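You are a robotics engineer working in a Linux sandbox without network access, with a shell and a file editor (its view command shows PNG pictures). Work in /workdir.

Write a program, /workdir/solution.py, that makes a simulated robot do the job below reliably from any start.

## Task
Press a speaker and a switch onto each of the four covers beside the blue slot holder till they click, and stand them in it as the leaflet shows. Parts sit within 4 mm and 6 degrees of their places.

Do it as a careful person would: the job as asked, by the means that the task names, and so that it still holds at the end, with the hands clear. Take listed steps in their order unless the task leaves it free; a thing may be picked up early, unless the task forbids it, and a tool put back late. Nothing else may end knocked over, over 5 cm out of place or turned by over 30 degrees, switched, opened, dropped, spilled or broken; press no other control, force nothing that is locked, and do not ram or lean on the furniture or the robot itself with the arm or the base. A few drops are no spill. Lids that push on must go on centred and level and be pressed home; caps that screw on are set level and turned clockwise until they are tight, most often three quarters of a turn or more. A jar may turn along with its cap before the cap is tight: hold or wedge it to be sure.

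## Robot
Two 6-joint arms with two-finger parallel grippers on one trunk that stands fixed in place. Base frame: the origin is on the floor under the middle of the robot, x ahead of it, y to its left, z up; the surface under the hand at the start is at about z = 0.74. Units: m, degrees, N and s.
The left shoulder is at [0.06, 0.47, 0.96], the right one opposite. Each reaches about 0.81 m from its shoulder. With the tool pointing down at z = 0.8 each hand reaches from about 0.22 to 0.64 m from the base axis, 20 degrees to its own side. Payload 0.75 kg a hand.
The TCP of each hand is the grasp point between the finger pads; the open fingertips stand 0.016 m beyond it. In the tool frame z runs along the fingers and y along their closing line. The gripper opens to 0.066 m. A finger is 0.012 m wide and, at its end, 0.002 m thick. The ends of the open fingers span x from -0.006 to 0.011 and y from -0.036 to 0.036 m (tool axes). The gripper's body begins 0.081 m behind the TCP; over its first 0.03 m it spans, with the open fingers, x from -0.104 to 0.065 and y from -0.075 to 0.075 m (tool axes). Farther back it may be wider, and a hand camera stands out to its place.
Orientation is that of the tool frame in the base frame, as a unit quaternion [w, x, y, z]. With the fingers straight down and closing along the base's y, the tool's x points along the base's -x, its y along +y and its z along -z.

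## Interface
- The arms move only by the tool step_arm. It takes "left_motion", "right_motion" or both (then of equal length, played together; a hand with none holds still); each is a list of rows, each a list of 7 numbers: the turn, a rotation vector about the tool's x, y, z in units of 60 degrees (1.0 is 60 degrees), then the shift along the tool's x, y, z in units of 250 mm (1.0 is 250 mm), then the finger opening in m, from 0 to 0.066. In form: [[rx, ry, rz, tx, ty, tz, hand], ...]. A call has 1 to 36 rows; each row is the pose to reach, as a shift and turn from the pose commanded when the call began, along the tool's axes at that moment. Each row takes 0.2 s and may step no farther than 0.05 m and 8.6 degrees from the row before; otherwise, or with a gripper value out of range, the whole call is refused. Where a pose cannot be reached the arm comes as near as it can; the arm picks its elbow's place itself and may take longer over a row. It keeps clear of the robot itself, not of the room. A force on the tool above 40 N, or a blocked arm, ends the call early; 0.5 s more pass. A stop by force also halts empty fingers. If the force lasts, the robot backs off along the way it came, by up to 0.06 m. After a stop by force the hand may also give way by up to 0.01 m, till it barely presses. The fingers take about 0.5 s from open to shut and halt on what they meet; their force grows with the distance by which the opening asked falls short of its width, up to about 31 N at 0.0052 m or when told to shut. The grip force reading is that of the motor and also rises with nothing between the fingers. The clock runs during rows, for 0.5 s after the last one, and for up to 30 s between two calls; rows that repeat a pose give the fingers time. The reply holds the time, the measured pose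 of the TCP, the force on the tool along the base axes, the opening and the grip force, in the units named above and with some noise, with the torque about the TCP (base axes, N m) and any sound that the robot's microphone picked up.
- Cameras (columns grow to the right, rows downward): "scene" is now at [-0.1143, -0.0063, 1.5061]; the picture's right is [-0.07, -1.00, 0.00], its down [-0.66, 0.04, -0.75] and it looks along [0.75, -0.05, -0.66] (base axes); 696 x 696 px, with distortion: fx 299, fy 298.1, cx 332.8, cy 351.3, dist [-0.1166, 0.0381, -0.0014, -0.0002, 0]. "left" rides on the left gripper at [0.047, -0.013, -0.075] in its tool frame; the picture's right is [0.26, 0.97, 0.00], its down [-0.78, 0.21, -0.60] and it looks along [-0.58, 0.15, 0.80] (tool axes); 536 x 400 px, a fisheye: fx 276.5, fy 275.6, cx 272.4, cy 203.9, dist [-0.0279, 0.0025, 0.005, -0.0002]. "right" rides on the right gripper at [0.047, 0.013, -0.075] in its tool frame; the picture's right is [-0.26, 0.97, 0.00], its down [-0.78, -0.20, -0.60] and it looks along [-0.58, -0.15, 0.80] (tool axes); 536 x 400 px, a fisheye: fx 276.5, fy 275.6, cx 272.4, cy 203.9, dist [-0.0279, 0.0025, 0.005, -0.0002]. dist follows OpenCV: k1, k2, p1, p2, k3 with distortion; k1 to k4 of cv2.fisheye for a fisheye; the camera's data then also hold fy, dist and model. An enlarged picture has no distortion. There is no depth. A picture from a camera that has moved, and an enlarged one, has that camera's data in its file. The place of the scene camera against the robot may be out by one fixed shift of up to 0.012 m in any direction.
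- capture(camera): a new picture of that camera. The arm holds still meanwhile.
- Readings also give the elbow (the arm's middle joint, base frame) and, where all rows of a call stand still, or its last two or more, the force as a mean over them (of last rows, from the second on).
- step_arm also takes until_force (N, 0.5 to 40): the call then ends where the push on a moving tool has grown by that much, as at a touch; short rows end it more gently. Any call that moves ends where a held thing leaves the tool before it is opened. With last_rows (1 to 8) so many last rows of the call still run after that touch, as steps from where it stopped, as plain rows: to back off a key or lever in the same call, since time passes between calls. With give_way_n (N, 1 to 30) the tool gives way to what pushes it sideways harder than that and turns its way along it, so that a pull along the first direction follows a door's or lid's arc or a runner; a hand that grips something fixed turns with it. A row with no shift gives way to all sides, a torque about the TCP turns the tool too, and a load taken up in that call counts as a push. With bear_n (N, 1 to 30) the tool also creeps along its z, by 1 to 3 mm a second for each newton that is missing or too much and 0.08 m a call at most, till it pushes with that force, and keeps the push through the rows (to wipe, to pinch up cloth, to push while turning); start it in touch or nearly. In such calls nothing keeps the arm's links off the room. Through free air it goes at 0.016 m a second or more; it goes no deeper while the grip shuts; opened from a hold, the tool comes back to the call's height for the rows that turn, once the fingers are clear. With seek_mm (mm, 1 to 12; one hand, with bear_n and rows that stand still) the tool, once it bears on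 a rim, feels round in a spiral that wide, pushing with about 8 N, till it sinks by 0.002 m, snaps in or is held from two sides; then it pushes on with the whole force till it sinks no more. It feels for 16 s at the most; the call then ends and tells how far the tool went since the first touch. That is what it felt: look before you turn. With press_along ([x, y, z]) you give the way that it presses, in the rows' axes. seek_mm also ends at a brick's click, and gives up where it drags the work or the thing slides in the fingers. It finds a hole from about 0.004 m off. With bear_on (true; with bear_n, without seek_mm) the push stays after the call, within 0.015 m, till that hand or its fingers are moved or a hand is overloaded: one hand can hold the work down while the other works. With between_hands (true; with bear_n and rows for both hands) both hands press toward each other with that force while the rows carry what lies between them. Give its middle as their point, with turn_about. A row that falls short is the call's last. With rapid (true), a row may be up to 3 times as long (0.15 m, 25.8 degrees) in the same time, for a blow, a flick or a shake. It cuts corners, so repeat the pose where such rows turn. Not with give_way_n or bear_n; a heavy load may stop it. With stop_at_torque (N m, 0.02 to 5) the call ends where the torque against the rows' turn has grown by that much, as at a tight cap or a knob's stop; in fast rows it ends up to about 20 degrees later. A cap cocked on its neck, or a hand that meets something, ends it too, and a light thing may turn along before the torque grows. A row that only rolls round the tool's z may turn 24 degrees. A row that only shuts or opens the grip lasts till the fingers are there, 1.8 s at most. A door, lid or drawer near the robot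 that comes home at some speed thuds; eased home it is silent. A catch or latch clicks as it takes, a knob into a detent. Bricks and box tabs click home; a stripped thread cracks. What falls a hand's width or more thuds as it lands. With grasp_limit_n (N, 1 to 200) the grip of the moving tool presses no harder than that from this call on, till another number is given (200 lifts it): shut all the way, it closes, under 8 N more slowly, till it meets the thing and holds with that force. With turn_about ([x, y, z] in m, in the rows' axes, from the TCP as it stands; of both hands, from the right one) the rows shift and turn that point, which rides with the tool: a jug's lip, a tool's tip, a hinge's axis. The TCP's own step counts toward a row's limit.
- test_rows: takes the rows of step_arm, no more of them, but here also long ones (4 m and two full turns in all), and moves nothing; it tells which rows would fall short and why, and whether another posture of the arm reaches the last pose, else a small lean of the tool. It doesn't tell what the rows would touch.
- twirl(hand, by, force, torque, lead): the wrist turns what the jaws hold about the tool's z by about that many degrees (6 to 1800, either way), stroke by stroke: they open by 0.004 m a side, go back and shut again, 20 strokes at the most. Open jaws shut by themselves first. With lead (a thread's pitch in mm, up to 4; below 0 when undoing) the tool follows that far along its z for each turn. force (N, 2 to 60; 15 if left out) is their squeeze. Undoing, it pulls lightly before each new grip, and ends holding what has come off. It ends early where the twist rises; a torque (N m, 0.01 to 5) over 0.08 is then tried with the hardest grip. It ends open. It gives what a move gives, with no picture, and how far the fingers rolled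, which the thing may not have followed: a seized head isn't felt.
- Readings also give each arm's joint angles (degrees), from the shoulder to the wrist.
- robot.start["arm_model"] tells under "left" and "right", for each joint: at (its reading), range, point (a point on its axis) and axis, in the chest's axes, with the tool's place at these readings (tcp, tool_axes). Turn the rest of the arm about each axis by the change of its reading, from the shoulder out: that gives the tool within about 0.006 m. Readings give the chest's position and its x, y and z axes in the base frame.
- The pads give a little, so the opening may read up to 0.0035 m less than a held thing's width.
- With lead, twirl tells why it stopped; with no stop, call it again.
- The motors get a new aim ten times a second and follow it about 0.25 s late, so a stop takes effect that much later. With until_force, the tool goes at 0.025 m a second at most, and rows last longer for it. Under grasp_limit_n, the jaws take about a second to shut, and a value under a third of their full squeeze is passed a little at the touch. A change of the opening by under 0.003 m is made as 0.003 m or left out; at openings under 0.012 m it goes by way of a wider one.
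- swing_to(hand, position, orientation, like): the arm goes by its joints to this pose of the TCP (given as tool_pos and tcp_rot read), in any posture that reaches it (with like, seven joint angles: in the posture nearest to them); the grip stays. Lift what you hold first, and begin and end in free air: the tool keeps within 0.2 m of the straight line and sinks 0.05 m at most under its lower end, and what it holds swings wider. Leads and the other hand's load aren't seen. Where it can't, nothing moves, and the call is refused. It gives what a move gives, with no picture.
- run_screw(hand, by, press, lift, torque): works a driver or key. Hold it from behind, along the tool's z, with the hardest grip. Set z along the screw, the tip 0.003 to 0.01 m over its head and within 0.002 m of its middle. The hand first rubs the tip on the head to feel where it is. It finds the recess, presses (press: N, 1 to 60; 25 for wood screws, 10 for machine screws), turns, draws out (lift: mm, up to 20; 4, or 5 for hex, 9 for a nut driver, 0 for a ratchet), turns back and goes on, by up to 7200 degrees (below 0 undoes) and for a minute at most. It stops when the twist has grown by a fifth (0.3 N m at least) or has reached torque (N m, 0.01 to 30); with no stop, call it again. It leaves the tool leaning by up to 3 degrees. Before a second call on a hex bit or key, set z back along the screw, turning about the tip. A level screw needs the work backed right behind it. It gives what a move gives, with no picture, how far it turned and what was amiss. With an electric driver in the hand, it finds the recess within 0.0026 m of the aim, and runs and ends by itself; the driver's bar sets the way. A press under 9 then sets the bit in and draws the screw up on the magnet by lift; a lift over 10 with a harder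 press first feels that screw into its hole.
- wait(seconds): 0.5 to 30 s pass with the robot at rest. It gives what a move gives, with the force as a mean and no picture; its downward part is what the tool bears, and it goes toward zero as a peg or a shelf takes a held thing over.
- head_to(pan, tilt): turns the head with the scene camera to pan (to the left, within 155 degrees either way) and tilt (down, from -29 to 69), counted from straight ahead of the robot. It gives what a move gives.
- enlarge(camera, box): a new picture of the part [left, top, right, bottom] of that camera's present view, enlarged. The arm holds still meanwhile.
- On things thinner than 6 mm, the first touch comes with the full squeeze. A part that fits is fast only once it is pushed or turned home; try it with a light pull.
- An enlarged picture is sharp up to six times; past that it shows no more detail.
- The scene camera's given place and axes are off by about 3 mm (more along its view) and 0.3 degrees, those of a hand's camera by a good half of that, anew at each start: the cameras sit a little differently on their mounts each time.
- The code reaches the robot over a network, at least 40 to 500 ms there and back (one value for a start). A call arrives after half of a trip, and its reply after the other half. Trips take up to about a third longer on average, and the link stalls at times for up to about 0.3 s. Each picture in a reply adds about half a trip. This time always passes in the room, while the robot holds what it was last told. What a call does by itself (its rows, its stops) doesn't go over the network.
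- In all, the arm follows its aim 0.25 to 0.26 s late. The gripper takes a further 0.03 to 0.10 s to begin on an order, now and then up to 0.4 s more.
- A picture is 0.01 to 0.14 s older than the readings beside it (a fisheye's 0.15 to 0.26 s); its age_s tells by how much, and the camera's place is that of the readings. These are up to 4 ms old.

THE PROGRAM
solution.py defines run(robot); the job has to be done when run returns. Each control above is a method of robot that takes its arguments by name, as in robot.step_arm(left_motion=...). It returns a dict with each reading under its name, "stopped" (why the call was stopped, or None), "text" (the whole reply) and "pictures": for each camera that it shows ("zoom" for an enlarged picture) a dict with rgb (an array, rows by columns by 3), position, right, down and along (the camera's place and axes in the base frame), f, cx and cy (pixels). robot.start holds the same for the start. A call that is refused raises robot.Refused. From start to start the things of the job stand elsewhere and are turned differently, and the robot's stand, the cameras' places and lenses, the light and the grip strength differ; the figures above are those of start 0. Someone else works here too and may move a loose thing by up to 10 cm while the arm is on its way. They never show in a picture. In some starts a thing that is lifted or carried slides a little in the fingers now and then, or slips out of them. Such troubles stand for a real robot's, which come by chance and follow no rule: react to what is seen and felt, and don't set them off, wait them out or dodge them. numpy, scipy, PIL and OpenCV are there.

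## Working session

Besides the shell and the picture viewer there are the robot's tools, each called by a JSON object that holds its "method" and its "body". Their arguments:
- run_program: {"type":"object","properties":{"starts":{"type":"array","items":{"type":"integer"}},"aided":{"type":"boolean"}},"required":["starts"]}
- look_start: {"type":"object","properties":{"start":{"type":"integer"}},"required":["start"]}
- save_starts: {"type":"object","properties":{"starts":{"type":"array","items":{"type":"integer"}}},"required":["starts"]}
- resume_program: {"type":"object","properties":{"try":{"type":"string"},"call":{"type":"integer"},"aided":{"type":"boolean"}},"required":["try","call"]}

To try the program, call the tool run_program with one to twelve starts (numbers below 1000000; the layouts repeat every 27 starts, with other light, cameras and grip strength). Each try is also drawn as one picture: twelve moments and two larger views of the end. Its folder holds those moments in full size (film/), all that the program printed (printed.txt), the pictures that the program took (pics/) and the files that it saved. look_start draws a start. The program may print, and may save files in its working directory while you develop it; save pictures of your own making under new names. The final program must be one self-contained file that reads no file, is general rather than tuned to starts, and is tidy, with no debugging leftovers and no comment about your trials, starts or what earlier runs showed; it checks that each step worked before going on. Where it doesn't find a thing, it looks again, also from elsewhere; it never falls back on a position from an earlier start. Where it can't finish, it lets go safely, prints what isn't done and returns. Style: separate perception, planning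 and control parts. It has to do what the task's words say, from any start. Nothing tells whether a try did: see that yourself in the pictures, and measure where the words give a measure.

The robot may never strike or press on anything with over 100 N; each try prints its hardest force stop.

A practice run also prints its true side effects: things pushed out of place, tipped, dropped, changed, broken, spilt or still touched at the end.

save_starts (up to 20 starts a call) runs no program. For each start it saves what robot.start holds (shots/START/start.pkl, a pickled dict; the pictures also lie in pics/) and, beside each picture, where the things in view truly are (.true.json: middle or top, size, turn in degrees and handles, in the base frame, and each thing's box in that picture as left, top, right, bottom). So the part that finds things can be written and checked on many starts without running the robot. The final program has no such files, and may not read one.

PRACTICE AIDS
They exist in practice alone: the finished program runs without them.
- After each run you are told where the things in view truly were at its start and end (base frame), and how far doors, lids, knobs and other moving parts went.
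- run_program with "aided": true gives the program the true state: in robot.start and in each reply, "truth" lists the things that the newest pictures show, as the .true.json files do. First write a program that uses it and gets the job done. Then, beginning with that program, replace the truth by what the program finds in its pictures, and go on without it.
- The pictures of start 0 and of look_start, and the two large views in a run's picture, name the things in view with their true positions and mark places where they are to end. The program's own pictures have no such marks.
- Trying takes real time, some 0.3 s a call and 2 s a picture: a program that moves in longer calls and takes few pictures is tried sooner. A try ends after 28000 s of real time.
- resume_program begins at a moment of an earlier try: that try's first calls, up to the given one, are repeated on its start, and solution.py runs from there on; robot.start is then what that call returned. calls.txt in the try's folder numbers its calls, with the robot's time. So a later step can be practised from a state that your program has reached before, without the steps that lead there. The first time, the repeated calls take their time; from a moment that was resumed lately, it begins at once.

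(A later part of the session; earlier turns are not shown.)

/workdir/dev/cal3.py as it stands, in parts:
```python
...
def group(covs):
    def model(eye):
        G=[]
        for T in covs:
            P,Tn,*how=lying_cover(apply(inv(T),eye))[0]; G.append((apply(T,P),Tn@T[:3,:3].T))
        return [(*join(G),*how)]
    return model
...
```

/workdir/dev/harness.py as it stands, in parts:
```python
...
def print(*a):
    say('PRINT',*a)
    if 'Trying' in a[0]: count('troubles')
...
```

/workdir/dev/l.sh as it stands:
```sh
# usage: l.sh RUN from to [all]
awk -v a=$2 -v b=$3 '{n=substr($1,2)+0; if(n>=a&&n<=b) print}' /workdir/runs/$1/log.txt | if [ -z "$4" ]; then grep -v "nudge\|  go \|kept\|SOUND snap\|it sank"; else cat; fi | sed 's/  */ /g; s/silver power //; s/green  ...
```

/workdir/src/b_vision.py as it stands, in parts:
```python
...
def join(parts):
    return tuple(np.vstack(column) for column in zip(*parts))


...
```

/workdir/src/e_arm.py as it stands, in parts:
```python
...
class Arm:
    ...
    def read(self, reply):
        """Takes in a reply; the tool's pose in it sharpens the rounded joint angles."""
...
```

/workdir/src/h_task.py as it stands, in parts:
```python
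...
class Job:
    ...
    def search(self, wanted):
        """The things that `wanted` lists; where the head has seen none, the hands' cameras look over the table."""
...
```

```bash
cd /workdir && W=200 sh dev/l.sh 036_start0 88 175 all | cut -c1-170
```

```text
[88 128s] TRUE switch [358. 64. 757.] -90.00 0 [0.75, 0.764]
[88 128s] fit 88 switch 0.62 216 off [ 0.4 -0.6 0.2 -0.1 -0.6 -0. ] tilt 0
[89 132s] go left [353. 88. 817.] err [-0. 0.4 0.2] [ 0. -0.1 0. ] q [ 48. 29. 99. 18. 39. -54.]
[90 132s] TRUE switch [358. 64. 757.] -90.00 0 [0.75, 0.764]
[90 132s] fit 90 switch 0.65 186 off [ 0.4 -0.3 0.1 -0.1 -1. 0. ] tilt 1
[90 132s] EXAMINE -> True cpu 10.7
[90 132s] plan_picking -> (6.73 left G(w6 o20 t15 c1.9) fit) cpu 0.4
[90 132s] COME_TO left switch<[354.3 63.4 752.8] -89> G(w6 o20 t15 c1.9)
[91 136s] go left [371. 63. 802.] err [-0.3 0.3 -1. ] [ 0.1 -0. -0.3] q [48. 49. 63. 12. 77. 45.]
[92 136s] TRUE switch [358. 64. 757.] -90.00 0 [0.75, 0.764]
[92 136s] fit 92 switch 0.75 161 off [-0.6 -0.5 -0.6 -0.4 -0.3 -0. ] tilt 0
[93 138s] go left [364. 64. 778.] err [ 0.4 -0. -0.2] [ 0.2 -0.3 0.1] q [49. 51. 65. 12. 73. 45.]
[94 138s] TRUE switch [358. 64. 757.] -90.00 0 [0.75, 0.764]
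[94 138s] fit 94 switch 0.57 127 off [ 0. 0. 0.8 0. -0. -0.1] tilt 0
[95 142s] go left [362. 64. 773.] err [1.1 0.2 0. ] [ 0.3 -0.3 0.1] q [49. 51. 65. 12. 72. 45.]
[96 142s] nudge left [-1.6 -0.2 -1.8] left [ 0.9 -0.7 1. ] F [ 2.4 -2.3 1.6]
[97 143s] nudge left [ 0.1 -0.7 -2. ] left [ 0.5 -0.9 0.5] F [-1.3 1.2 2.5]
[97 143s] TAKE left switch<[353.8 64. 753. ] -90> G(w6 o20 t15 c1.9) 15
[98 145s] grip left (0, 15) -> 6.20
[99 147s] go left [359. 64. 811.] err [ 0.1 -0.2 -0.1] [-0.3 -0.2 -0. ] q [49. 47. 66. 12. 76. 46.]
[100 153s] go left [360. 1. 805.] err [-0.6 0.1 -1.2] [0.2 0. 0. ] q [ 62. 46. 69. -15. 57. -111.]
[101 153s] TRUE switch [369. 2. 794.] 90.00 1 [0.786, 0.801]
[101 153s] fit 101 switch 0.66 87 off [-0.1 2.3 2.6 0.4 0.1 0.1] tilt 0
[102 153s] TRUE cover [360. -43. 749.] 89.00 0 [0.74, 0.759]
[102 153s] fit 102 lying_cover 0.97 90 off [ 0.2 -0.2 0.8 0. 0. -0.9]
[103 156s] go left [359. 1. 783.] err [ 0.5 -0.4 0.8] [-0. 0.1 0.2] q [ 62. 48. 70. -16. 54. -110.]
[104 157s] go left [359. 1. 767.] err [-0.8 0.4 -0.8] [ 0.1 0.2 -0.2] q [ 62. 50. 70. -16. 53. -110.]
[105 158s] nudge left [ 0.8 -0.4 -2.2] left [ 0.8 -0.5 -0.1] F [0.2 1. 3.8]
[106 158s] nudge left [ 0.8 -0.5 -2.1] left [ 0.7 -0.5 0.4] F [ 0.9 -1. 2.4]
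[107 159s] nudge left [ 0.7 -0.5 0. ] left [ 1.1 -0.5 0.6] F [1.1 0.8 2.3]
[108 160s] nudge left [ 1.1 -0.5 0. ] left [ 1.4 -1. 1.2] F [-0.9 1.2 5.1]
[109 178s] press left False [-1. -1.1 -2.9 -0.7 1. -1.6]
[110 180s] go left [359. 2. 782.] err [ 4.9 3.1 -0.9] [0.2 0.1 1.6] q [ 61. 48. 71. -16. 53. -111.]
[112 182s] go left [361. 1. 803.] err [-0.7 0.5 -1.2] [-0.2 0.1 0.1] q [ 62. 46. 70. -15. 56. -111.]
[113 182s] TRUE switch [369. 2. 793.] 89.00 1 [0.785, 0.8]
[113 182s] fit 113 switch 0.71 94 off [ 0. 0.4 0.6 0.5 -0.1 0.3] tilt 1
[114 182s] TRUE cover [361. -38. 749.] 89.00 0 [0.74, 0.759]
[114 182s] fit 114 lying_cover 0.99 96 off [ 5.5 -1.3 -0.5 0. -0. -0. ]
[115 184s] go left [361. 7. 782.] err [-0. -0.9 0.5] [0.1 0.3 0. ] q [ 62. 47. 71. -16. 53. -111.]
[116 186s] go left [361. 7. 766.] err [-0.5 -0.3 0.6] [-0.1 0.2 -0.1] q [ 62. 49. 72. -17. 51. -110.]
[117 186s] nudge left [ 0.5 0.3 -2.2] left [0.7 0.1 0.2] F [ 1.6 -1.5 1.7]
[118 187s] nudge left [ 0.7 0.1 -2.2] left [ 1.1 -0.5 0.9] F [ 0.8 -1. 1.9]
[119 188s] nudge left [ 1.1 -0.5 -0.1] left [ 1.1 -0.4 0.3] F [-0.1 -0.1 2. ]
[120 189s] nudge left [ 1.1 -0.4 0. ] left [ 1.4 -1. 1.2] F [-2.2 2.4 2.2]
[121 190s] nudge left [ 1.4 -1. 0. ] left [ 0.3 -0.4 0.7] F [-6.1 10.1 2.2]
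[122 207s] press left False [-1. -1.4 -1.8 -1. 0.4 1.3]
[123 209s] go left [362. 6. 782.] err [-5.5 0.5 -5.6] [ 0.6 0.8 -0.3] q [ 62. 48. 72. -17. 53. -109.]
[125 212s] go left [363. 7. 802.] err [-0.8 -0.4 -1.5] [ 0.1 0.1 -0.1] q [ 62. 45. 71. -16. 55. -111.]
[126 212s] TRUE switch [371. 6. 791.] 89.00 1 [0.784, 0.799]
[126 212s] fit 126 switch 0.63 87 off [-0. 0. 0.3 0.2 0.3 -0.2] tilt 0
[127 212s] TRUE cover [359. -39. 749.] 91.00 0 [0.74, 0.759]
[127 212s] fit 127 lying_cover 1.00 88 off [-0.2 2.5 -0.9 0.1 -0.1 1.6]
[128 215s] go left [357. 7. 780.] err [-0.3 -0.1 -0.1] [ 0.3 0.1 -0.1] q [ 62. 47. 72. -17. 54. -108.]
[129 216s] go left [357. 7. 765.] err [-0.3 -0.5 0.9] [ 0.2 0. -0.4] q [ 62. 49. 72. -17. 52. -107.]
[130 217s] nudge left [ 0.3 0.5 -2.2] left [0.2 0.2 0.8] F [ 0.4 -2.5 3.2]
[131 218s] nudge left [ 0.2 0.2 -2.2] left [-0.4 -1. 0.8] F [ 2.5 -3.1 1.5]
[132 219s] nudge left [-0.4 -1. 0. ] left [-0.3 -1.5 0.7] F [ 2.1 -2.3 1.1]
[133 219s] nudge left [-0.3 -1.5 0. ] left [-0.3 -1.5 0.1] F [-1.1 -0.1 6. ]
[134 220s] nudge left [-0.3 -1.5 0. ] left [-0.3 -1.5 -0. ] F [ 1. -2.8 7.4]
[135 237s] press left False [-2. -0.2 -2. -0.2 0.2 -0.5]
[136 239s] go left [358. 6. 782.] err [ 1.6 -0.9 0.1] [-0.1 0.2 0.4] q [ 62. 48. 71. -17. 54. -108.]
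[138 242s] go left [359. 7. 800.] err [ 0. -1. 0.3] [-0.4 0.1 0.1] q [ 62. 45. 71. -16. 55. -109.]
[139 242s] TRUE switch [368. 6. 792.] 91.00 1 [0.785, 0.8]
[139 242s] fit 139 switch 0.66 95 off [ 0. 0. 0.1 0.5 -0.1 0.2] tilt 1
[140 242s] TRUE cover [359. -38. 749.] 91.00 0 [0.74, 0.759]
[140 242s] fit 140 lying_cover 0.99 89 off [-1. -0.8 0.8 0. 0. 0.1]
[141 245s] go left [358. 6. 781.] err [-0. -0.3 1. ] [-0. 0.3 0. ] q [ 62. 47. 72. -17. 53. -108.]
[142 246s] go left [358. 6. 766.] err [-0.7 0.4 0.2] [ 0. 0.3 -0. ] q [ 62. 49. 72. -18. 52. -107.]
[143 247s] nudge left [ 0.7 -0.4 -2.2] left [ 1.1 -1.2 1.2] F [0. 0.7 2.3]
[144 248s] nudge left [ 1.1 -1.2 -1.7] left [ 0.4 -0.2 1.7] F [-5. 9.7 2.2]
[145 265s] press left False [-0.6 -0.4 -1.8 -0.8 0.7 -0.3]
[146 267s] go left [358. 5. 782.] err [ 1.4 -0.8 -5.3] [-0.1 0.1 0.4] q [ 62. 48. 72. -18. 52. -107.]
[147 268s] PRINT Trying again: the switch does not snap in.
[147 268s] RECOVER
[150 272s] go left [359. 4. 797.] err [-0.4 0.3 -1.9] [0.2 0.1 0. ] q [ 62. 46. 71. -17. 55. -108.]
[152 273s] TRUE switch [368. 4. 787.] 91.00 0 [0.78, 0.795]
[152 273s] fit 152 switch 0.65 93 off [-0. 0. -0.1 0.2 -0. -0.1] tilt 1
[152 273s] SET_DOWN left
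[152 273s] LAY left <[440. 116. 745.] 119> 15.20
[153 276s] go left [436. 114. 802.] err [-0.1 -0.6 0.4] [-0. -0. -0.1] q [ 50. 42. 78. -19. 57. -90.]
[154 278s] go left [436. 114. 762.] err [-0.4 -0. -0.4] [ 0.1 0.4 -0.2] q [ 50. 46. 78. -20. 53. -89.]
[155 279s] nudge left [ 0.4 0. -2.2] left [0.5 0.1 0.4] F [ 1. -1.9 2. ]
[156 280s] nudge left [ 0.5 0.1 -2. ] left [ 0.4 -0.6 0.2] F [ 0.2 -1. 2.1]
[157 281s] grip left (15.2,) -> 15.10
[158 283s] go left [436. 115. 802.] err [-0.4 0.3 -0.8] [0.1 0.2 0.3] q [ 49. 42. 78. -18. 57. -90.]
[159 286s] go left [322. 472. 962.] err [1.6 0. 0.9] [-0. -0.2 -0.6] q [ -0. -14. 124. 0. 70. -1.]
[160 287s] kept k160 advance
[162 287s] SURVEY 0 ['speaker'] (cover<[ 398.8 -232.4 740. ] -158> cover<[599.3 -54.7 740. ] -84> cover<[ 623.8 -212.6 740. ] -92> cover<[355.8 -38.2 740. ] 90>) (board<[
[163 291s] go left [320. 150. 895.] err [-0.7 1.6 0.5] [0.4 0.2 0.1] q [ 51. 9. 113. -0. 42. 3.]
[164 291s] TRUE white parts board [378. 118. 747.] -90.00 0 [0.74, 0.754]
[165 295s] go left [322. 472. 962.] err [ 1.5 -0.8 -0.1] [ 0. -0.5 0. ] q [ 0. -14. 124. -0. 70. 0.]
[167 298s] go right [334. -99. 895.] err [-0.3 -1.3 -0.2] [-0.1 0.1 -0.1] q [ 55. 17. 102. -4. 45. 3.]
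[168 298s] TRUE cover [359. -39. 749.] 91.00 0 [0.74, 0.759]
[168 298s] plan_next_cover -> (bring cover<[355.8 -38.2 740. ] 90> <[355.8 -38.2 740. ] 90> None None) cpu 0.2
[168 298s] kept k168 fit_part
[168 298s] FIT_PART cover<[355.8 -38.2 740. ] 90> switch
[168 298s] EXAMINE glint<[298.1 55.4 745. ] 0>
[169 303s] go right [ 327. -467. 963.] err [1.4 0.8 0. ] [ 0.1 -0.2 0.3] q [ 0. -14. 124. 0. 70. -0.]
[171 306s] go left [296. 57. 801.] err [-0.8 1.3 -0.3] [ 0.1 0.2 -0.1] q [60. 36. 88. 1. 55. 20.]
[172 306s] TRUE switch [302. 53. 743.] 77.00 90 [0.74, 0.747]
[173 309s] go left [299. 57. 801.] err [ 0.4 0.1 -0.7] [-0. -0.1 0.2] q [ 60. 36. 87. 0. 55. -50.]
[174 309s] TRUE switch [302. 53. 743.] 77.00 90 [0.74, 0.747]
[174 309s] find 172 174 0.70 397 [ 0.14 -3.9 -4.1 ] z [0.28 0.96 0.01] y [ 0.96 -0.28 0. ] knob 1.88
[174 309s] settle 2.6 [ 2.7 1.4 0. 0. 0. -0.4]
[174 309s] FIND_KNOB switch<[297.4 48.6 743.5] -109> 1.88
[174 309s] EXAMINE -> True cpu 7.1
[174 309s] plan_picking -> (1.91 right G(w26.8 o35 t99 c0.0) hand over) cpu 1.2
[175 321s] go left [322. 472. 962.] err [ 1.5 -1.3 0.7] [ 0. -0.2 -0.4] q [ 0. -14. 124. -0. 70. -0.]
```

```bash
cd /workdir && cat > dev/presses.py <<'E'
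import sys,glob,re
import numpy as np
for d in sorted(sum((glob.glob('/workdir/runs/%s_start*'%r) for r in sys.argv[2:]),[]),key=lambda d:int(d.split('start')[-1])):
    L=open(d+'/log.txt').read().split('\n'); kind=None
    for i,l in enumerate(L):
        if 'FIT_PART cover' in l: kind=l.split()[-1]; first=True
        m=re.search(r'\[(\d+) (\d+)s\]\s+press (\w+) (\w+) (.*)',l)
        if m and kind==sys.argv[1]:
            j=i-1
            while 'nudge' not in L[j]: j-=1
            left=re.search(r'left (\[[^\]]*\]) F (.*)',L[j]); t0=int(re.search(r' (\d+)s',L[j]).group(1))
            k=j
            while not re.search(r'fit \d+ (switch|speaker)',L[k]): k-=1
            n=sum('nudge' in x for x in L[k:i])
            q=re.findall(r'q (\[.*\])',' \n'.join(L[k:i]))[-1]
            stop=[x for x in L[j:i] if 'STOP' in x]
            s=re.sub(r'\s+',' ','%s %s %s %s %ds n%d left%s moved%s q%s load%s'%(d.split('t')[-1],m.group(1),m.group(3)[0],m.group(4)[0],int(m.group(2))-t0,n,left.group(1),re.sub(r'(\S+\s+\S+\s+\S+).*',r'\1]',m.group(5).replace('[ ','[')),re.sub(r'\.','',q),L[k].split('off')[-1].split('tilt')[0]))
            print(s)
E
python3 dev/presses.py switch 036; echo; python3 dev/presses.py speaker 036; grep -h "STOP" runs/036_start*/log.txt | sed 's/^[^]]*\]//; s/[0-9.]\+/N/g' | sort | uniq -c
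```

```text
0 109 l F 18s n4 left[ 1.4 -1. 1.2] moved[-1. -1.1 -2.9] q[ 62 50 70 -16 53 -110] load [-0.1 2.3 2.6 0.4 0.1 0.1] 
0 122 l F 17s n5 left[ 0.3 -0.4 0.7] moved[-1. -1.4 -1.8] q[ 62 49 72 -17 51 -110] load [ 0. 0.4 0.6 0.5 -0.1 0.3] 
0 135 l F 17s n5 left[-0.3 -1.5 -0. ] moved[-2. -0.2 -2.] q[ 62 49 72 -17 52 -107] load [-0. 0. 0.3 0.2 0.3 -0.2] 
0 145 l F 17s n2 left[ 0.4 -0.2 1.7] moved[-0.6 -0.4 -1.8] q[ 62 49 72 -18 52 -107] load [ 0. 0. 0.1 0.5 -0.1 0.2] 
0 213 l T 5s n3 left[ 0.6 -0.4 0.9] moved[-0.6 -0.5 -3.9] q[ 57 54 59 -1 66 -121] load [-0.2 0.1 -0.5 0.4 1.1 0.2] 
0 325 r F 18s n4 left[-0.4 0.6 0.3] moved[6. -4.7 -5.2] q[57 56 56 -1 67 57] load [-0.3 -0.5 -1.6 -1.7 1.6 -0.1] 
0 334 r T 10s n1 left[-0.3 -0.4 0.9] moved[3.9 -1. -5.5] q[57 56 56 -0 67 57] load [ 0. 0. 1.5 -0.8 -0.8 -0.2] 
0 445 l T 5s n1 left[ 0.1 -0.3 1.1] moved[-2.1 -1. -5.2] q[57 54 60 -2 63 57] load [ 0.2 1.7 0.9 2.9 -0.5 0.6] 
0 566 r T 7s n2 left[-0.2 0.3 0.7] moved[1.4 -1.1 -4.6] q[58 55 57 -2 66 57] load [-0.3 -0.3 -2.2 -0.3 1.4 -0.3] 
1 131 l F 18s n1 left[0.3 0.4 0.5] moved[0. -0.2 -5.2] q[ 57 56 56 -2 69 -121] load [-0.2 2.5 1.6 0.3 0.2 0.2] 
1 142 l T 7s n3 left[-0.5 -0.5 0. ] moved[0.2 0.6 -4.1] q[ 58 55 59 -4 65 -120] load [ 0.1 0.2 1.3 3.2 -0.4 0.1] 
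1 251 r T 6s n3 left[-0.6 0.4 -0. ] moved[3.8 -4.8 -5.8] q[57 56 55 -0 68 59] load [-0.4 -0.7 -2.4 -1.1 2.9 -0.1] 
1 376 r F 7s n3 left[-0.5 -0.5 -0.3] moved[4.9 -3.3 -9.4] q[57 55 58 -0 65 58] load [-0.5 -0.5 -2.5 -0.8 4.1 -0.1] 
1 386 r T 7s n2 left[-0. -0.2 -0.5] moved[0.1 -0.3 -3.9] q[55 61 45 4 77 55] load [-0. 0.7 5.8 -6.9 -2.5 -0.6] 
1 555 r T 12s n3 left[-0.1 -0.3 -0.6] moved[-1.6 0.3 -10.7] q[57 56 55 -1 70 59] load [-0.3 -2.1 -0.9 -1.7 1.3 -0.1] 
2 129 l F 18s n5 left[-1.1 0.8 0.1] moved[-5.1 -3.3 -6.4] q[ 57 57 53 1 73 -121] load [-0.3 0.7 -2. 0.2 3.3 -0. ] 
2 142 l T 3s n5 left[ 1.1 -0.4 0. ] moved[-1.4 -1.4 -3.6] q[ 56 55 56 3 70 -123] load [ 0.1 0.3 3. -1.3 -2.8 0.4] 
2 246 l F 18s n4 left[0.4 0. 0.4] moved[0.9 -1.3 -4.2] q[ 61 49 70 -13 54 -111] load [-0.1 0.6 1.2 -0.3 0. 0.1] 
2 257 l T 6s n3 left[-0.2 -0.2 -0.2] moved[0.1 -0.2 -3.7] q[ 59 48 71 -8 55 -115] load [ 0. 0.2 1.3 -4.3 -0.5 0.1] 
2 367 r T 7s n2 left[ 0.4 -0.4 1.4] moved[2. -2. -2.5] q[57 56 56 1 67 59] load [-0.3 0.3 0.2 -0.2 0.6 -0.2] 
2 487 r T 10s n2 left[-0.3 -0.4 -0.5] moved[3.5 -1.3 -4.1] q[57 56 56 2 68 57] load [-0.3 -0.8 -0.6 -1.3 0.6 -0.1] 
3 113 r F 18s n3 left[ 0. -1.4 -1. ] moved[-5.7 5.4 -5.9] q[ 57 58 51 4 73 -134] load [-0.4 -1.1 -1.4 2.4 0.4 -0.7] 
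3 125 r T 8s n4 left[ 0.6 -0.2 0. ] moved[-2.6 2.5 -4.1] q[ 57 57 54 4 70 -133] load [ 0.3 0.3 1.6 -0.9 -0.4 0.4] 
3 237 r F 17s n4 left[ 1.4 -0.5 -0.2] moved[0.2 -2.3 -3.4] q[ 64 57 53 3 72 -27] load [-0.3 0.7 -2.5 -2. 0.5 -0. ] 
3 247 r T 6s n2 left[-0.3 0. -0.2] moved[-0.7 -1.2 -6.7] q[ 64 60 48 1 77 -25] load [ 0. -0.1 2. -2.8 -0. -0.1] 
4 122 r T 14s n2 left[-0.2 -0.5 0.7] moved[1.5 -0.3 -7.4] q[57 42 83 1 54 71] load [-0.4 0. -1.9 -0.8 2.7 -0.1] 
4 251 r T 5s n4 left[0.7 1.2 0.2] moved[0.7 -1.1 -6.9] q[57 41 84 1 53 70] load [-0.4 -0.2 -2.3 -1.1 2.9 -0.2] 
4 381 r T 5s n2 left[0.5 0.6 0.2] moved[0.5 -0.9 -6.4] q[57 43 81 1 57 72] load [-0.2 -0.1 -0.8 -1.7 1.6 -0.1] 
4 533 r T 7s n2 left[-0.2 0.1 0.5] moved[0.8 -0.7 -6.] q[57 44 79 -1 57 60] load [-0.3 -0.3 -0.4 -0.3 1.2 -0.3] 
5 121 r T 6s n1 left[ 0.2 -0.2 0.9] moved[2.3 -1.7 -5.1] q[55 55 57 2 67 54] load [-0.2 -0.3 1. 1.2 0.7 -0.3] 
5 238 r T 8s n2 left[-0.2 0.3 -0.8] moved[1.6 -2. -5.9] q[55 55 57 4 68 54] load [-0.2 0.1 -1. -0.2 1.5 -0.1] 
5 366 r T 7s n2 left[-0. -0. 0.5] moved[0.9 -1.2 -4.2] q[56 55 56 2 69 54] load [-0.2 -0.2 -0.5 1.5 0.2 -0.3] 
5 483 l F 18s n8 left[-1.3 0.5 -2.4] moved[-2.8 0.4 -4.1] q[ 56 59 48 3 77 -125] load [-0.1 1.3 3.1 -4.4 1.6 0.3] 
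6 147 l T 6s n4 left[ 0.7 -1.3 0.2] moved[-1.3 -0.7 -3.9] q[ 62 44 80 -5 56 -124] load [-0. -0.1 2.3 -0.5 -0.8 0.1] 
6 263 r T 8s n3 left[-0.8 -0.6 -0. ] moved[-0.6 -1.5 -7.4] q[ 58 49 69 1 61 145] load [ 0.1 0.4 -2. -1.1 -1.3 -0.1] 
6 379 r T 15s n3 left[-0.3 0.1 0.9] moved[0.4 0.9 -3.5] q[ 59 48 70 -2 59 148] load [-0.1 0.4 0.4 -0.4 1.2 -0.1] 
6 542 r T 8s n1 left[-0.6 -0.1 1.5] moved[0.7 -1.7 -5.8] q[ 62 55 57 -3 67 -149] load [ 0.2 1. -1.1 0.5 -1.3 -0.1] 

0 79 l T 3s n3 left[-0.6 -0.3 0.3] moved[-0.4 -0.5 -5.] q[ 62 47 71 4 60 -120] load [ 0.1 -0.2 -0.1 -2.2 -2.8 0.4]
0 280 l T 2s n3 left[-0.2 -0.6 0.1] moved[-0.3 -0.4 -4.8] q[ 62 46 71 4 59 -120] load [ 0.1 0.1 0. -1.4 -2.6 1. ]
0 414 l T 3s n5 left[-0.1 -1.1 0.6] moved[-3. -1. -3.6] q[ 62 46 72 4 59 -120] load [ 0.1 -0.6 0. -1.6 -2.9 -0.1]
0 526 l T 3s n3 left[0.7 0. 0.8] moved[-0.6 -0.6 -4.6] q[ 62 46 71 5 59 -120] load [ 0.2 -0.8 -0. -2. -3.2 -0.1]
1 104 l T 10s n4 left[-0.9 1.6 -1.2] moved[-0.3 1.2 -7.8] q[ 62 47 70 2 61 -114] load [ 0.1 0.2 0.1 -1.3 -2.2 -2.8]
1 208 l T 4s n4 left[-1.1 -0.2 0.3] moved[-1. -0.3 -4.5] q[ 62 48 69 1 63 -117] load [-0.1 0.4 0. -1.3 -2.1 0.6]
1 334 l T 4s n3 left[ 0.2 -0.4 0.7] moved[-1.1 -0.4 -3.8] q[ 63 47 71 2 60 -114] load [ 0.1 1.3 0.3 -1. -3.1 -1.1]
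1 499 l F 18s n4 left[0.3 0.2 1.5] moved[-0.5 -0.7 -2.9] q[ 64 49 66 -2 65 -138] load [ 0.3 0.5 0.5 0.3 0.1 -0.4]
1 512 l T 15s n5 left[0.1 0.1 0.6] moved[-1. 0.1 -2.1] q[ 64 50 65 -2 67 -130] load [-0.3 -0.5 0.6 0.3 1.3 -6. ]
2 82 l T 5s n4 left[ 0.8 -0. -0.9] moved[-1.5 -0.7 -5.] q[ 61 46 71 6 61 -118] load [ 0.1 1.1 0.2 -1.6 -2.4 -0.5]
2 211 l T 8s n2 left[-0.4 -0.1 0.7] moved[-1.8 -1. -5.8] q[ 62 47 69 5 63 -117] load [ 0. -1.2 0.2 -1.2 -0.4 -0.7]
2 318 l T 7s n4 left[-0.4 0.7 -0.4] moved[0.1 -0.1 -6.6] q[ 62 47 70 4 62 -118] load [-0. 0.9 0. -0.3 -0.4 -0.1]
2 444 l T 5s n2 left[-0.1 0.2 1. ] moved[-1.5 -0.6 -5.5] q[ 61 46 72 6 60 -119] load [ 0.1 0.1 0. -0.7 -0.7 -0.3]
3 70 l T 5s n3 left[-0.4 0.6 -0.5] moved[-0.2 -0.9 -4.4] q[49 58 48 1 75 56] load [-0.1 -0.6 0.2 -1.9 -1.5 0.8]
3 190 l T 4s n1 left[0.4 0.6 0.2] moved[-0.3 0.9 -6.4] q[ 62 54 57 1 69 -29] load [-0. 0.6 0.1 0.4 -2.3 -1.1]
4 83 l T 6s n3 left[-0.3 -0.1 1.6] moved[-1.5 -0.6 -1.7] q[ 68 51 62 5 66 -125] load [ 0.1 -0.7 0.3 -2. -2.3 1.3]
4 208 l T 4s n1 left[ 0. -0.2 1.8] moved[-0.9 -0.6 -5.3] q[ 68 51 62 4 66 -123] load [ 0.1 -0.3 0.3 -1.5 -2. 0.8]
4 313 r F 17s n2 left[0.2 0.5 0.1] moved[0.5 2.3 -3.9] q[ 66 37 90 -2 54 -101] load [ 0. -0.1 0.8 0.1 -0.3 -0.4]
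4 325 r F 17s n4 left[-0.5 -1. -0.6] moved[1.2 -0.6 -4.6] q[ 66 37 90 -1 54 -102] load [-0.1 -0. 0.1 -0.2 0.2 -0. ]
4 337 r T 7s n4 left[-0. -0.3 0.2] moved[1.1 -0.1 -4.7] q[ 65 37 89 -1 55 -100] load [-0. 0. 0. -0. 0. -0.1]
4 491 l T 5s n2 left[0.3 0.1 0.3] moved[-1.8 -0.8 -4.7] q[68 57 51 1 72 49] load [ 0.1 0.3 0.7 0.2 -0.2 -5.6]
5 79 l T 4s n4 left[-0.5 -0.6 2.1] moved[-0.2 -0.4 -2.5] q[ 62 48 67 4 63 -119] load [ 0. 0.1 0.1 -2. -2.7 0.1]
5 195 l T 5s n5 left[-0.1 -0.7 0.7] moved[-1.4 -0.8 -2.5] q[ 64 48 68 0 63 -116] load [-0.1 -0.2 0.3 0.9 -1.2 0.5]
5 317 l T 4s n4 left[0. 0.1 0.9] moved[-1.3 -0.9 -2.6] q[ 62 48 68 4 63 -122] load [ 0.1 -0.4 0.1 -2.2 -2.1 1.9]
5 448 l T 4s n4 left[ 0.7 0.7 -0. ] moved[-0.4 -0.6 -5.4] q[ 62 47 70 4 61 -119] load [ 0.2 1.2 0.1 -1.6 -3.1 -0.4]
6 103 l T 7s n5 left[0.5 1.1 0.4] moved[-0.6 -0.3 -5.] q[ 68 38 87 -2 53 -114] load [ 0. -0.3 0.2 -1.5 -2.2 -4.3]
6 218 l T 5s n5 left[-1. 0.8 -0.1] moved[-1.7 2.4 -4.5] q[ 59 43 78 -5 59 144] load [-0.1 0.4 0.8 0.4 0.1 0.2]
6 335 l T 9s n5 left[-0.8 0.3 0.1] moved[-1.6 -0.4 -4.3] q[ 59 43 79 -6 58 145] load [ 0.1 1.1 0.6 0.6 0.4 -0.9]
6 447 l T 8s n2 left[0.4 0.4 0.6] moved[-2.8 -0. -4.8] q[ 67 51 63 -7 68 119] load [-0.3 0.2 0.7 1.3 0.3 -0.3]
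     31  STOP stopped in row N (left hand): it sank and bears again, or is held from two sides; the commanded pose is now the measured one
      3  STOP stopped in row N (left hand): the held thing left the tool; the commanded pose is now the measured one
     21  STOP stopped in row N (right hand): it sank and bears again, or is held from two sides; the commanded pose is now the measured one
```

```bash
cd /workdir && W=200 sh dev/l.sh 036_start5 455 502 all | cut -c1-170
```

```text
[455 741s] TRUE switch [362. 166. 757.] -92.00 0 [0.75, 0.764]
[455 741s] find 453 455 0.69 333 [-3.25 -2.04 4.81] z [-0. -0. 1.] y [-1. 0.03 -0. ] knob 0.00
[455 741s] settle 0.0 [ 0.3 0. -0. 0. -0. -0.3]
[455 741s] FIND_KNOB switch<[360.5 166.5 752.8] 88> 0.00
[456 749s] go left [361. 200. 813.] err [0.1 0.4 1.4] [-0.1 0.1 -0.1] q [ 31. 20. 118. 40. 36. -92.]
[457 749s] TRUE switch [362. 166. 757.] -92.00 0 [0.75, 0.764]
[457 749s] fit 457 switch 0.63 221 off [0.7 0.5 0. 0. 0.6 0.5] tilt 0
[458 757s] go left [360. 133. 813.] err [ 0.1 -1.1 -0. ] [-0.2 -0. -0.2] q [ 55. 44. 74. -15. 83. 148.]
[459 757s] TRUE switch [362. 166. 757.] -92.00 0 [0.75, 0.764]
[459 757s] fit 459 switch 0.74 255 off [ 0.1 -0.1 -0.3 0.4 -0.3 -0. ] tilt 1
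[459 757s] EXAMINE -> True cpu 8.7
[459 757s] plan_picking -> (3.13 left G(w6 o20 t0 c0.0) fit) cpu 0.3
[459 757s] COME_TO left switch<[360.5 166.5 752.8] -91> G(w6 o20 t0 c0.0)
[460 760s] go left [364. 166. 805.] err [0.3 0.1 0.7] [ 0.2 -0.1 0.3] q [ 45. 29. 100. -0. 52. 44.]
[461 760s] TRUE switch [362. 166. 757.] -92.00 0 [0.75, 0.764]
[461 760s] fit 461 switch 0.60 142 off [-0.3 0. -0. -0.1 -0.4 -0.2] tilt 0
[462 764s] go left [364. 167. 781.] err [1. 0.4 1.3] [0.1 0. 0. ] q [ 45. 32. 100. 0. 48. 43.]
[463 764s] TRUE switch [362. 166. 757.] -92.00 0 [0.75, 0.764]
[463 764s] fit 463 switch 0.56 133 off [-0.1 -0.1 -0.5 0.1 -0.1 0.2] tilt 0
[464 767s] go left [364. 167. 775.] err [ 0.9 -0.3 1.3] [ 0.2 0.1 -0.2] q [ 45. 32. 100. 0. 47. 43.]
[465 768s] nudge left [-0.9 0.3 -2.2] left [-0.3 -0.1 0.2] F [ 1.9 -1.5 1.9]
[466 769s] nudge left [-0.3 -0.1 -2.2] left [ 0.3 0.1 -0.5] F [ 2.2 -1. 2.6]
[467 769s] nudge left [ 0.3 0.1 -2.2] left [0.3 0.3 0.3] F [ 1.1 -0.6 2.5]
[467 769s] TAKE left switch<[360.4 167. 752.3] -91> G(w6 o20 t0 c0.0) 15
[468 771s] grip left (0, 15) -> 7.50
[469 773s] go left [362. 167. 812.] err [-0.5 -0.1 -1.2] [-0. 0. -0.1] q [ 45. 28. 100. 1. 52. 43.]
[470 777s] go left [366. 0. 807.] err [-0.8 1.7 -3.2] [0.3 0.2 0.3] q [ 57. 52. 55. 0. 73. -123.]
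[471 777s] TRUE switch [367. 2. 793.] 90.00 4 [0.785, 0.801]
[471 777s] fit 471 switch 0.58 107 off [-0.1 1.3 3.1 -4.4 1.6 0.3] tilt 4
[472 777s] TRUE cover [362. -43. 749.] 90.00 0 [0.74, 0.759]
[472 777s] fit 472 lying_cover 0.81 97 off [ 1.3 -1. 0.1 0. 0. 0.3]
[473 780s] go left [369. 2. 784.] err [-0.1 0.1 -1.4] [0.1 0.2 0.2] q [ 56. 58. 48. 3. 78. -125.]
[474 782s] go left [369. 2. 768.] err [ 0.6 -0.2 7.7] [-0.1 -0.1 0.2] q [ 56. 59. 48. 3. 77. -125.]
[475 782s] nudge left [-0.6 0.2 -2.2] left [-0.8 0.3 -2.2] F [-4.1 7.6 12.4]
[476 783s] nudge left [-0.8 0.3 -2.2] left [-1.1 0.8 -2.1] F [-2.6 5.9 14. ]
[477 784s] nudge left [-1.1 0.8 -2.2] left [-1.5 1.1 -2.1] F [-5.4 10.6 15.6]
[478 785s] nudge left [-1.5 1.1 -2.2] left [-1.8 1.3 -2.1] F [ 6.6 -7.8 14.7]
[479 786s] nudge left [-1.8 1.3 -2.2] left [-1.9 1.2 -2.2] F [ 9. -9.6 14.2]
[480 786s] nudge left [-1.9 1.2 -2.2] left [-1.8 1.1 -2.2] F [ 9.8 -11.2 11.3]
[481 787s] nudge left [-1.8 1.1 -2.2] left [-1.7 1. -2.2] F [ 11.6 -12.5 9.9]
[482 788s] nudge left [-1.7 1. -2.2] left [-1.3 0.5 -2.4] F [ 12.3 -14.7 9.6]
[483 806s] press left False [-2.8 0.4 -4.1 -0.4 -0.2 1.7]
[484 808s] go left [370. -2. 797.] err [ -5.4 1.4 -13. ] [ 0.7 1. -0.3] q [ 56. 58. 49. 3. 77. -123.]
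[486 810s] go left [367. 1. 804.] err [ 0.6 -0.9 0.1] [-0.4 -0.2 0.1] q [ 56. 56. 48. 3. 79. -125.]
[487 810s] TRUE switch [370. 1. 796.] 89.00 10 [0.787, 0.806]
[487 810s] fit 487 switch 0.55 114 off [-0.1 -1.4 2.7 10. -1.8 0.1] tilt 10
[488 810s] TRUE cover [352. -38. 749.] 91.00 0 [0.74, 0.759]
[488 810s] fit 488 lying_cover 0.41 40 off [ 5. 16.7 -0.7 0.1 -0.1 1. ]
[489 810s] TRUE cover [352. -38. 749.] 91.00 0 [0.74, 0.759]
[489 810s] fit 489 lying_cover 0.31 29 off [ 6.5 18.8 1.1 -0. 0. 1.2]
[489 810s] PRINT Trying again: a cover is not where it was.
[489 810s] RECOVER
[492 816s] go left [368. 0. 826.] err [-0.1 1. -3.4] [ 0.1 0.2 -0. ] q [ 56. 54. 48. 3. 82. -125.]
[494 816s] TRUE switch [370. 2. 816.] 89.00 10 [0.807, 0.826]
[494 816s] fit 494 switch 0.54 112 off [ 0.1 -0. 0.1 -0.1 -0.4 -0.3] tilt 10
[494 816s] SET_DOWN left
[494 816s] LAY left <[304. 100. 745.8] -149> 16.50
[495 822s] go left [306. 96. 802.] err [-1.1 0.6 0.4] [ 0.1 -0. -0.1] q [57. 34. 90. -1. 61. -2.]
[496 824s] go left [306. 96. 762.] err [-1. 1.5 3.1] [0.3 0.3 0.1] q [57. 39. 91. -1. 57. -2.]
[497 824s] nudge left [ 0.9 -1.5 -2.2] left [ 0.4 -1. -2.1] F [-8.8 13.3 13. ]
[498 825s] nudge left [ 0.4 -1. -2.2] left [ 0. -0.5 -2.1] F [-10. 16.8 19.2]
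[499 827s] grip left (16.5,) -> 16.50
[500 829s] SOUND thud, thud
[500 829s] go left [306. 97. 810.] err [-1. -1.1 0.2] [ 0. -0.1 -0.2] q [57. 34. 89. -1. 63. -2.]
[501 832s] go left [324. 470. 961.] err [ 1.4 0. -0.2] [ 0. -0.1 -0.2] q [ 0. -14. 124. -0. 70. -0.]
[502 833s] kept k502 advance
```

```bash
cd /workdir && cat dev/v.py dev/lib.py; ls runs/036_start5 | head -5; ls runs/036_start5/pics | head; sed -n 480,484p runs/036_start5/calls.txt | cut -c1-300
```

```text
exec(open('/workdir/dev/lib.py').read())
V=nviews(sys.argv[1]); a=sys.argv[2]; size=int(sys.argv[3]) if len(sys.argv)>3 else 320
N=[n for n in V if int(a.split('-')[0])<=n<=int(a.split('-')[1])] if '-' in a else [int(x) for x in a.split(',')]
ims=[]
for n in N:
    v=V[n]; im=bright(v.rgb,1.5)
    for m,T,g in v.fits[-2:]: overlay(v,globals()[m],T,im=im,r=int(10*696/size))
    ims.append(label(cv2.resize(im,(size,size),interpolation=cv2.INTER_AREA),'%d %s'%(n,v.h)))
save(ims,min(len(ims),1600//size))
import pickle,glob,json,sys,os,time
for _f in sorted(glob.glob('/workdir/src/*.py')): exec(compile(open(_f).read(),_f,'exec'))
np.set_printoptions(precision=2,suppress=True,linewidth=220)
def plot(series,w=400,h=300,title=''):
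    im=np.full((h,w,3),255,np.uint8); X=np.concatenate([s[0] for s in series]);Y=np.concatenate([s[1] for s in series])
    x0,x1,y0,y1=X.min(),X.max()+1e-9,Y.min(),Y.max()+1e-9
    for k,(x,y) in enumerate(series):
        P=np.c_[10+(np.array(x)-x0)/(x1-x0)*(w-20),h-10-(np.array(y)-y0)/(y1-y0)*(h-35)].astype(np.int32); c=[(200,0,0),(0,130,0),(0,0,220),(0,0,0),(200,120,0),(150,0,150)][k%6]
        cv2.polylines(im,[P],False,c,1,cv2.LINE_AA)
        for p in P: cv2.circle(im,tuple(p),2,c,-1)
    cv2.putText(im,'%s x %.2f..%.2f y %.2f..%.2f'%(title,x0,x1,y0,y1),(5,15),0,0.45,(0,0,0)); return im
def save(ims,cols=3,f='/tmp/m.png',size=None):
    if size: ims=[cv2.resize(i,(size,i.shape[0]*size//i.shape[1]),interpolation=cv2.INTER_AREA) for i in ims]
    h=max(i.shape[0] for i in ims); w=max(i.shape[1] for i in ims); cols=min(cols,len(ims))
    W=np.zeros((h*((len(ims)+cols-1)//cols),w*cols,3),np.uint8)
    for k,i in enumerate(ims): W[k//cols*h:k//cols*h+i.shape[0],k%cols*w:k%cols*w+i.shape[1]]=i
    cv2.imwrite(f,W[:,:,::-1])
def bright(rgb,g=1.8): return (255*np.clip(rgb/255.*g,0,1)**.7).astype(np.uint8)
def dots(im,pts,col=(255,0,0),scale=1,r=10):
    for p in pts:
        if np.all(abs(p)<3000): cv2.circle(im,tuple(int(x) for x in ((p+.5)*scale-.5)*16),r,col,-1,cv2.LINE_AA,4)
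    return im
def picture(f):
    d=json.load(open(f[:-4]+'.json')); d['rgb']=cv2.imread(f)[:,:,::-1].copy(); return d
def views(run):
    LOG,V=pickle.load(open('/workdir/runs/%s/log.pkl'%run,'rb')); out={}
    F=[f for f in sorted(glob.glob('/workdir/runs/%s/pics/*_zoom.png'%run)) if json.load(open(f[:-4]+'.json'))['position'][2]<1.4]
    for (n,d),f in zip(V.items(),F[-len(V):]):
        v=View(picture(f)); v.T=d['T']; v.__dict__.update(tool=d['tool'],o=d['o'],h=d['h'],p=d['p'],q=d['q']); v.screens=[s.grown(.5).placed(d['tool']) for s in finger_solids(d['o'])]; out[n]=v
    return out
def overlay(v,model,T,g=1.2,col=(255,0,0),im=None,r=9):
    im=bright(v.rgb,g) if im is None else im
    for P,*_ in model(apply(inv(T),v.eye)):
        P=apply(T,P); dots(im,v.pixels(P[v.shows(P)]),col,r=r)
    return im
def label(im,t): cv2.putText(im,str(t),(4,16),0,.55,(255,255,0),2); return im
def nviews(run):
    out={}
    for n,d in pickle.load(open('/workdir/runs/%s/log.pkl'%run,'rb')).items():
        v=View(dict(d['data'],rgb=cv2.imread('/workdir/runs/%s/v%d.png'%(run,n))[:,:,::-1])); v.__dict__.update({k:x for k,x in d.items() if k!='data'}); v.call=n
        if 'tool' in d: v.screens=[s.grown(.5).placed(d['tool']) for s in finger_solids(d['o'])]
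        out[n]=v
    return out
calls.txt
film
film.png
k124.pkl
k149.pkl
000_left.json
000_left.png
000_right.json
000_right.png
000_scene.json
000_scene.png
002_scene.json
002_scene.png
005_zoom.json
005_zoom.png
480 786.5 s step_arm
481 787.3 s step_arm
482 788.1 s step_arm
483 806.2 s step_arm
484 808.0 s step_arm
```

```bash
cd /workdir && python3 dev/v.py 036_start5 463,471,472,487,488,494 480
```

```text
(no output)
```

View /tmp/m.png

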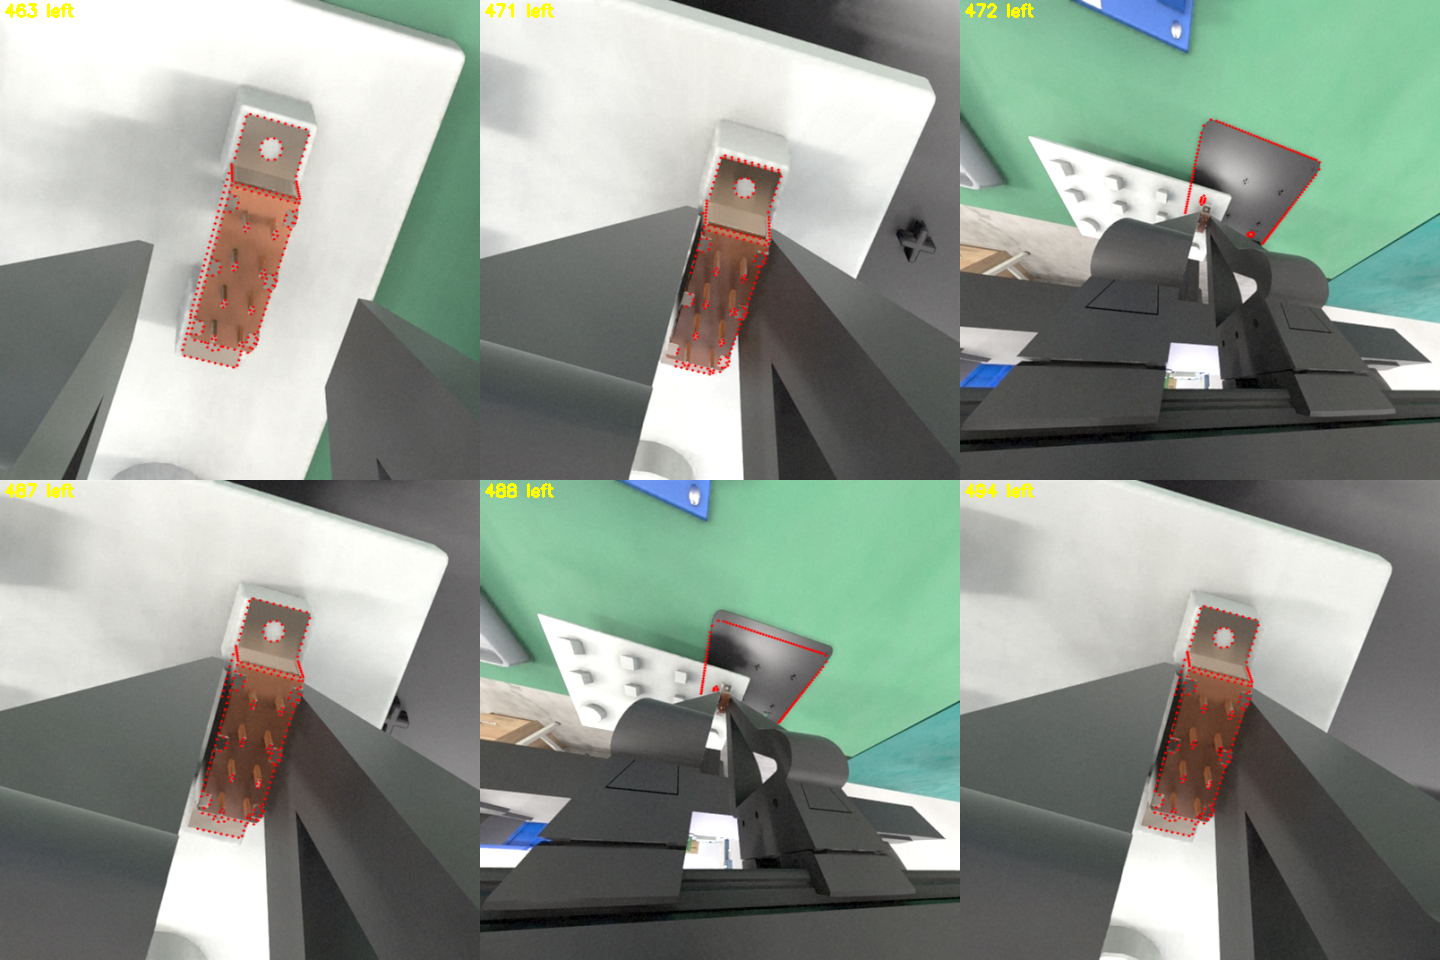

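```bash
cd /workdir && python3 - <<'E'
import glob,re,collections
R=collections.defaultdict(list)
for d in sorted(glob.glob('runs/036_*')):
    L=open(d+'/log.txt').read().split('\n'); w=None
    for l in L:
        m=re.search(r'(TAKE|COME_TO) \w+ (\w+)<.*G\(w([\d.]+)',l)
        if m: w=(m.group(2),m.group(3),m.group(1))
        m=re.search(r'grip (\w+) \(0,.*-> ([\d.]+)',l)
        if m and w: R[w].append(float(m.group(2))); w=None
for k,v in R.items(): print(k,sorted(v))
E
W=200 sh dev/l.sh 036_start4 170 182 all | cut -c1-170;  W=200 sh dev/l.sh 036_start4 454 464 all | cut -c1-170; W=200 sh dev/l.sh 036_start6 62 74 all | cut -c1-170
```

```text
('cover', '34.4', 'TAKE') [33.9, 34.0, 34.1, 34.1, 34.1, 34.1, 34.2, 34.2, 34.2, 34.2, 34.2, 34.2, 34.2, 34.2, 34.2, 34.2, 34.2, 34.2, 34.3, 34.3, 34.3, 34.3, 34.3, 34.3, 34.3, 34.3, 34.3, 34.3, 34.3, 34.3, 34.3, 34.3, 34.3, 34.4, 34.4, 34.4, 34.4, 34.4, 34.4, 34.4, 34.4, 34.4, 34.4, 34.4, 34.5, 34.5, 34.5, 34.5, 34.5, 34.5, 34.6, 34.7]
('speaker', '13.2', 'TAKE') [0.0, 0.0, 12.9, 13.0, 13.1, 13.1, 13.1, 13.1, 13.1, 13.1, 13.2, 13.2, 13.2, 13.2, 13.2, 13.2, 13.2, 13.2, 13.2, 13.2, 13.2, 13.2, 13.2, 13.2, 13.2, 13.2, 13.2, 13.2, 17.8]
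('switch', '6', 'TAKE') [5.9, 6.0, 6.2, 6.2, 7.5]
('switch', '26.8', 'TAKE') [26.0, 26.4, 26.7, 26.7, 26.7, 26.7, 26.7, 26.7, 26.8, 26.8, 26.8, 26.8, 26.9, 26.9, 26.9, 26.9, 26.9, 26.9, 26.9, 26.9, 27.0, 27.0, 27.0, 27.0]
('switch', '6', 'COME_TO') [5.7, 5.7, 5.8, 5.8, 5.8, 5.8, 5.9, 5.9, 5.9, 5.9, 5.9, 5.9, 5.9, 5.9, 5.9, 5.9, 6.0, 6.0, 6.0, 6.0, 6.0, 6.2]
('switch', '13.5', 'TAKE') [13.9]
[170 271s] TRUE speaker [369. 31. 756.] -89.00 0 [0.753, 0.759]
[170 271s] fit 170 speaker 0.50 89 off [ 1.2 1.6 -0.6 -0.3 0. -4.2]
[171 272s] go left [373. 33. 782.] err [-0.8 1.4 -1.8] [0.3 0.3 0.1] q [54. 50. 66. 2. 65. 56.]
[172 272s] TRUE speaker [369. 31. 756.] -89.00 0 [0.753, 0.759]
[172 272s] fit 172 speaker 0.50 85 off [-1. 0.3 -0.4 0.4 -0.7 -0.9]
[173 274s] go left [373. 34. 776.] err [0.2 0. 1.5] [ 0.2 -0. 0.2] q [54. 49. 68. 1. 63. 55.]
[174 275s] nudge left [-0.2 -0. -2.2] left [-1. 1.3 -1.7] F [ 6.2 -7.6 -0.9]
[175 276s] nudge left [-1. 1.3 -2.2] left [ 0.3 -1.1 0.8] F [ 7.1 -9.2 -1.3]
[176 277s] nudge left [ 0.3 -1.1 -2.2] left [ 0. -0.7 -2.2] F [ 5.3 -7.8 -2.2]
[177 278s] nudge left [ 0. -0.7 -2.2] left [-0.2 -0.3 -2.2] F [ 3.1 -3.6 -0.5]
[178 278s] nudge left [-0.2 -0.3 -2.2] left [-0.2 -0.2 -2.3] F [-0.7 1.7 -0.1]
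[178 278s] TAKE left speaker<[369.7 33.9 751.6] -89> G(w13.2 o19 t0 c0.0) 15
[179 280s] grip left (0, 15) -> 0.00
[180 281s] grip left (19,) -> 19.00
[181 283s] go left [373. 34. 804.] err [ 1. -1.3 1.1] [-0.1 -0.1 0. ] q [54. 46. 68. 1. 64. 55.]
[181 283s] PRINT Trying again: the left hand missed a speaker.
[181 283s] RECOVER
[454 735s] COME_TO left speaker<[368.8 33.9 752.7] -84> G(w13.2 o19 t0 c0.8)
[455 739s] go left [366. 32. 807.] err [-0.2 -0.7 0.5] [-0.2 -0.1 -0. ] q [ 55. 46. 67. 1. 67. -94.]
[456 739s] TRUE speaker [369. 31. 756.] -89.00 0 [0.753, 0.759]
[456 739s] fit 456 speaker 0.50 92 off [ 0.4 1. -0.2 0.1 0. 0.1]
[457 741s] go left [367. 32. 783.] err [-0.2 0.9 -1. ] [0.2 0.1 0. ] q [ 55. 49. 67. 1. 64. -98.]
[458 741s] TRUE speaker [369. 31. 756.] -89.00 0 [0.753, 0.759]
[458 741s] fit 458 speaker 0.50 84 off [-0.2 -0.1 0.2 0.6 0.3 -0.6]
[459 743s] go left [366. 32. 777.] err [-0.3 0.7 0.2] [ 0. 0.4 -0.1] q [ 55. 49. 68. -0. 63. -98.]
[460 744s] nudge left [ 0.4 -0.7 -2.2] left [ 0.8 -0.8 0.7] F [ 0.9 -1.6 2.7]
[461 744s] nudge left [ 0.8 -0.8 -2.2] left [ 0.6 -0.3 2. ] F [-5.3 9. 2.8]
[461 744s] TAKE left speaker<[369.7 33.8 752.9] -89> G(w13.2 o19 t0 c0.8) 15
[462 746s] grip left (0, 15) -> 17.80
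[463 748s] grip left (19,) -> 21.70
[464 749s] go left [365. 31. 800.] err [-0.5 -0. -0.3] [-0. -0.1 0.1] q [ 56. 47. 67. -1. 66. -98.]
[464 749s] PRINT Trying again: the left hand missed a speaker.
[464 749s] RECOVER
[62 98s] TRUE speaker [369. 111. 756.] -85.00 0 [0.753, 0.759]
[62 98s] fit 62 speaker 0.45 79 off [-0.1 -0.1 0.2 -0. -0. 0.2]
[63 100s] go left [371. 108. 776.] err [ 0.2 -0.3 6.8] [0.2 0. 0.2] q [51. 39. 86. -5. 56. 53.]
[64 101s] nudge left [-0.2 0.3 -2.2] left [-0.6 0.6 -0.6] F [-2.9 2.9 1.9]
[65 102s] nudge left [-0.6 0.6 -2.2] left [-0.7 1.4 -0.8] F [-3.2 3.2 1.3]
[66 103s] nudge left [-0.7 1.4 -2.2] left [-1.1 1.5 -0.9] F [-3.9 4.9 1.7]
[67 104s] nudge left [-1.2 1.5 -2.2] left [-1.6 2. -2.1] F [-1.1 2.3 2.5]
[68 105s] nudge left [-1.6 2. -2.2] left [-1.4 2.2 -1.6] F [-1.9 3.7 1.8]
[69 106s] nudge left [-1.4 2.2 -2.2] left [-1.5 2.3 -2.1] F [-2.4 2.8 2.8]
[70 107s] nudge left [-1.5 2.3 -2.2] left [-1.6 2.4 -2.1] F [-1.3 2.4 1.9]
[71 108s] nudge left [-1.6 2.4 -2.2] left [-1.6 2.4 -2.1] F [-2.1 2.5 1.8]
[71 108s] TAKE left speaker<[367.9 108.1 752. ] -84> G(w13.2 o19 t0 c0.0) 15
[72 109s] grip left (0, 15) -> 0.00
[73 110s] grip left (19,) -> 19.00
[74 112s] go left [373. 106. 807.] err [ 0.4 -0.3 8. ] [-0.3 -0.2 -0.2] q [51. 36. 85. -5. 59. 52.]
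[74 112s] PRINT Trying again: the left hand missed a speaker.
[74 112s] RECOVER
```

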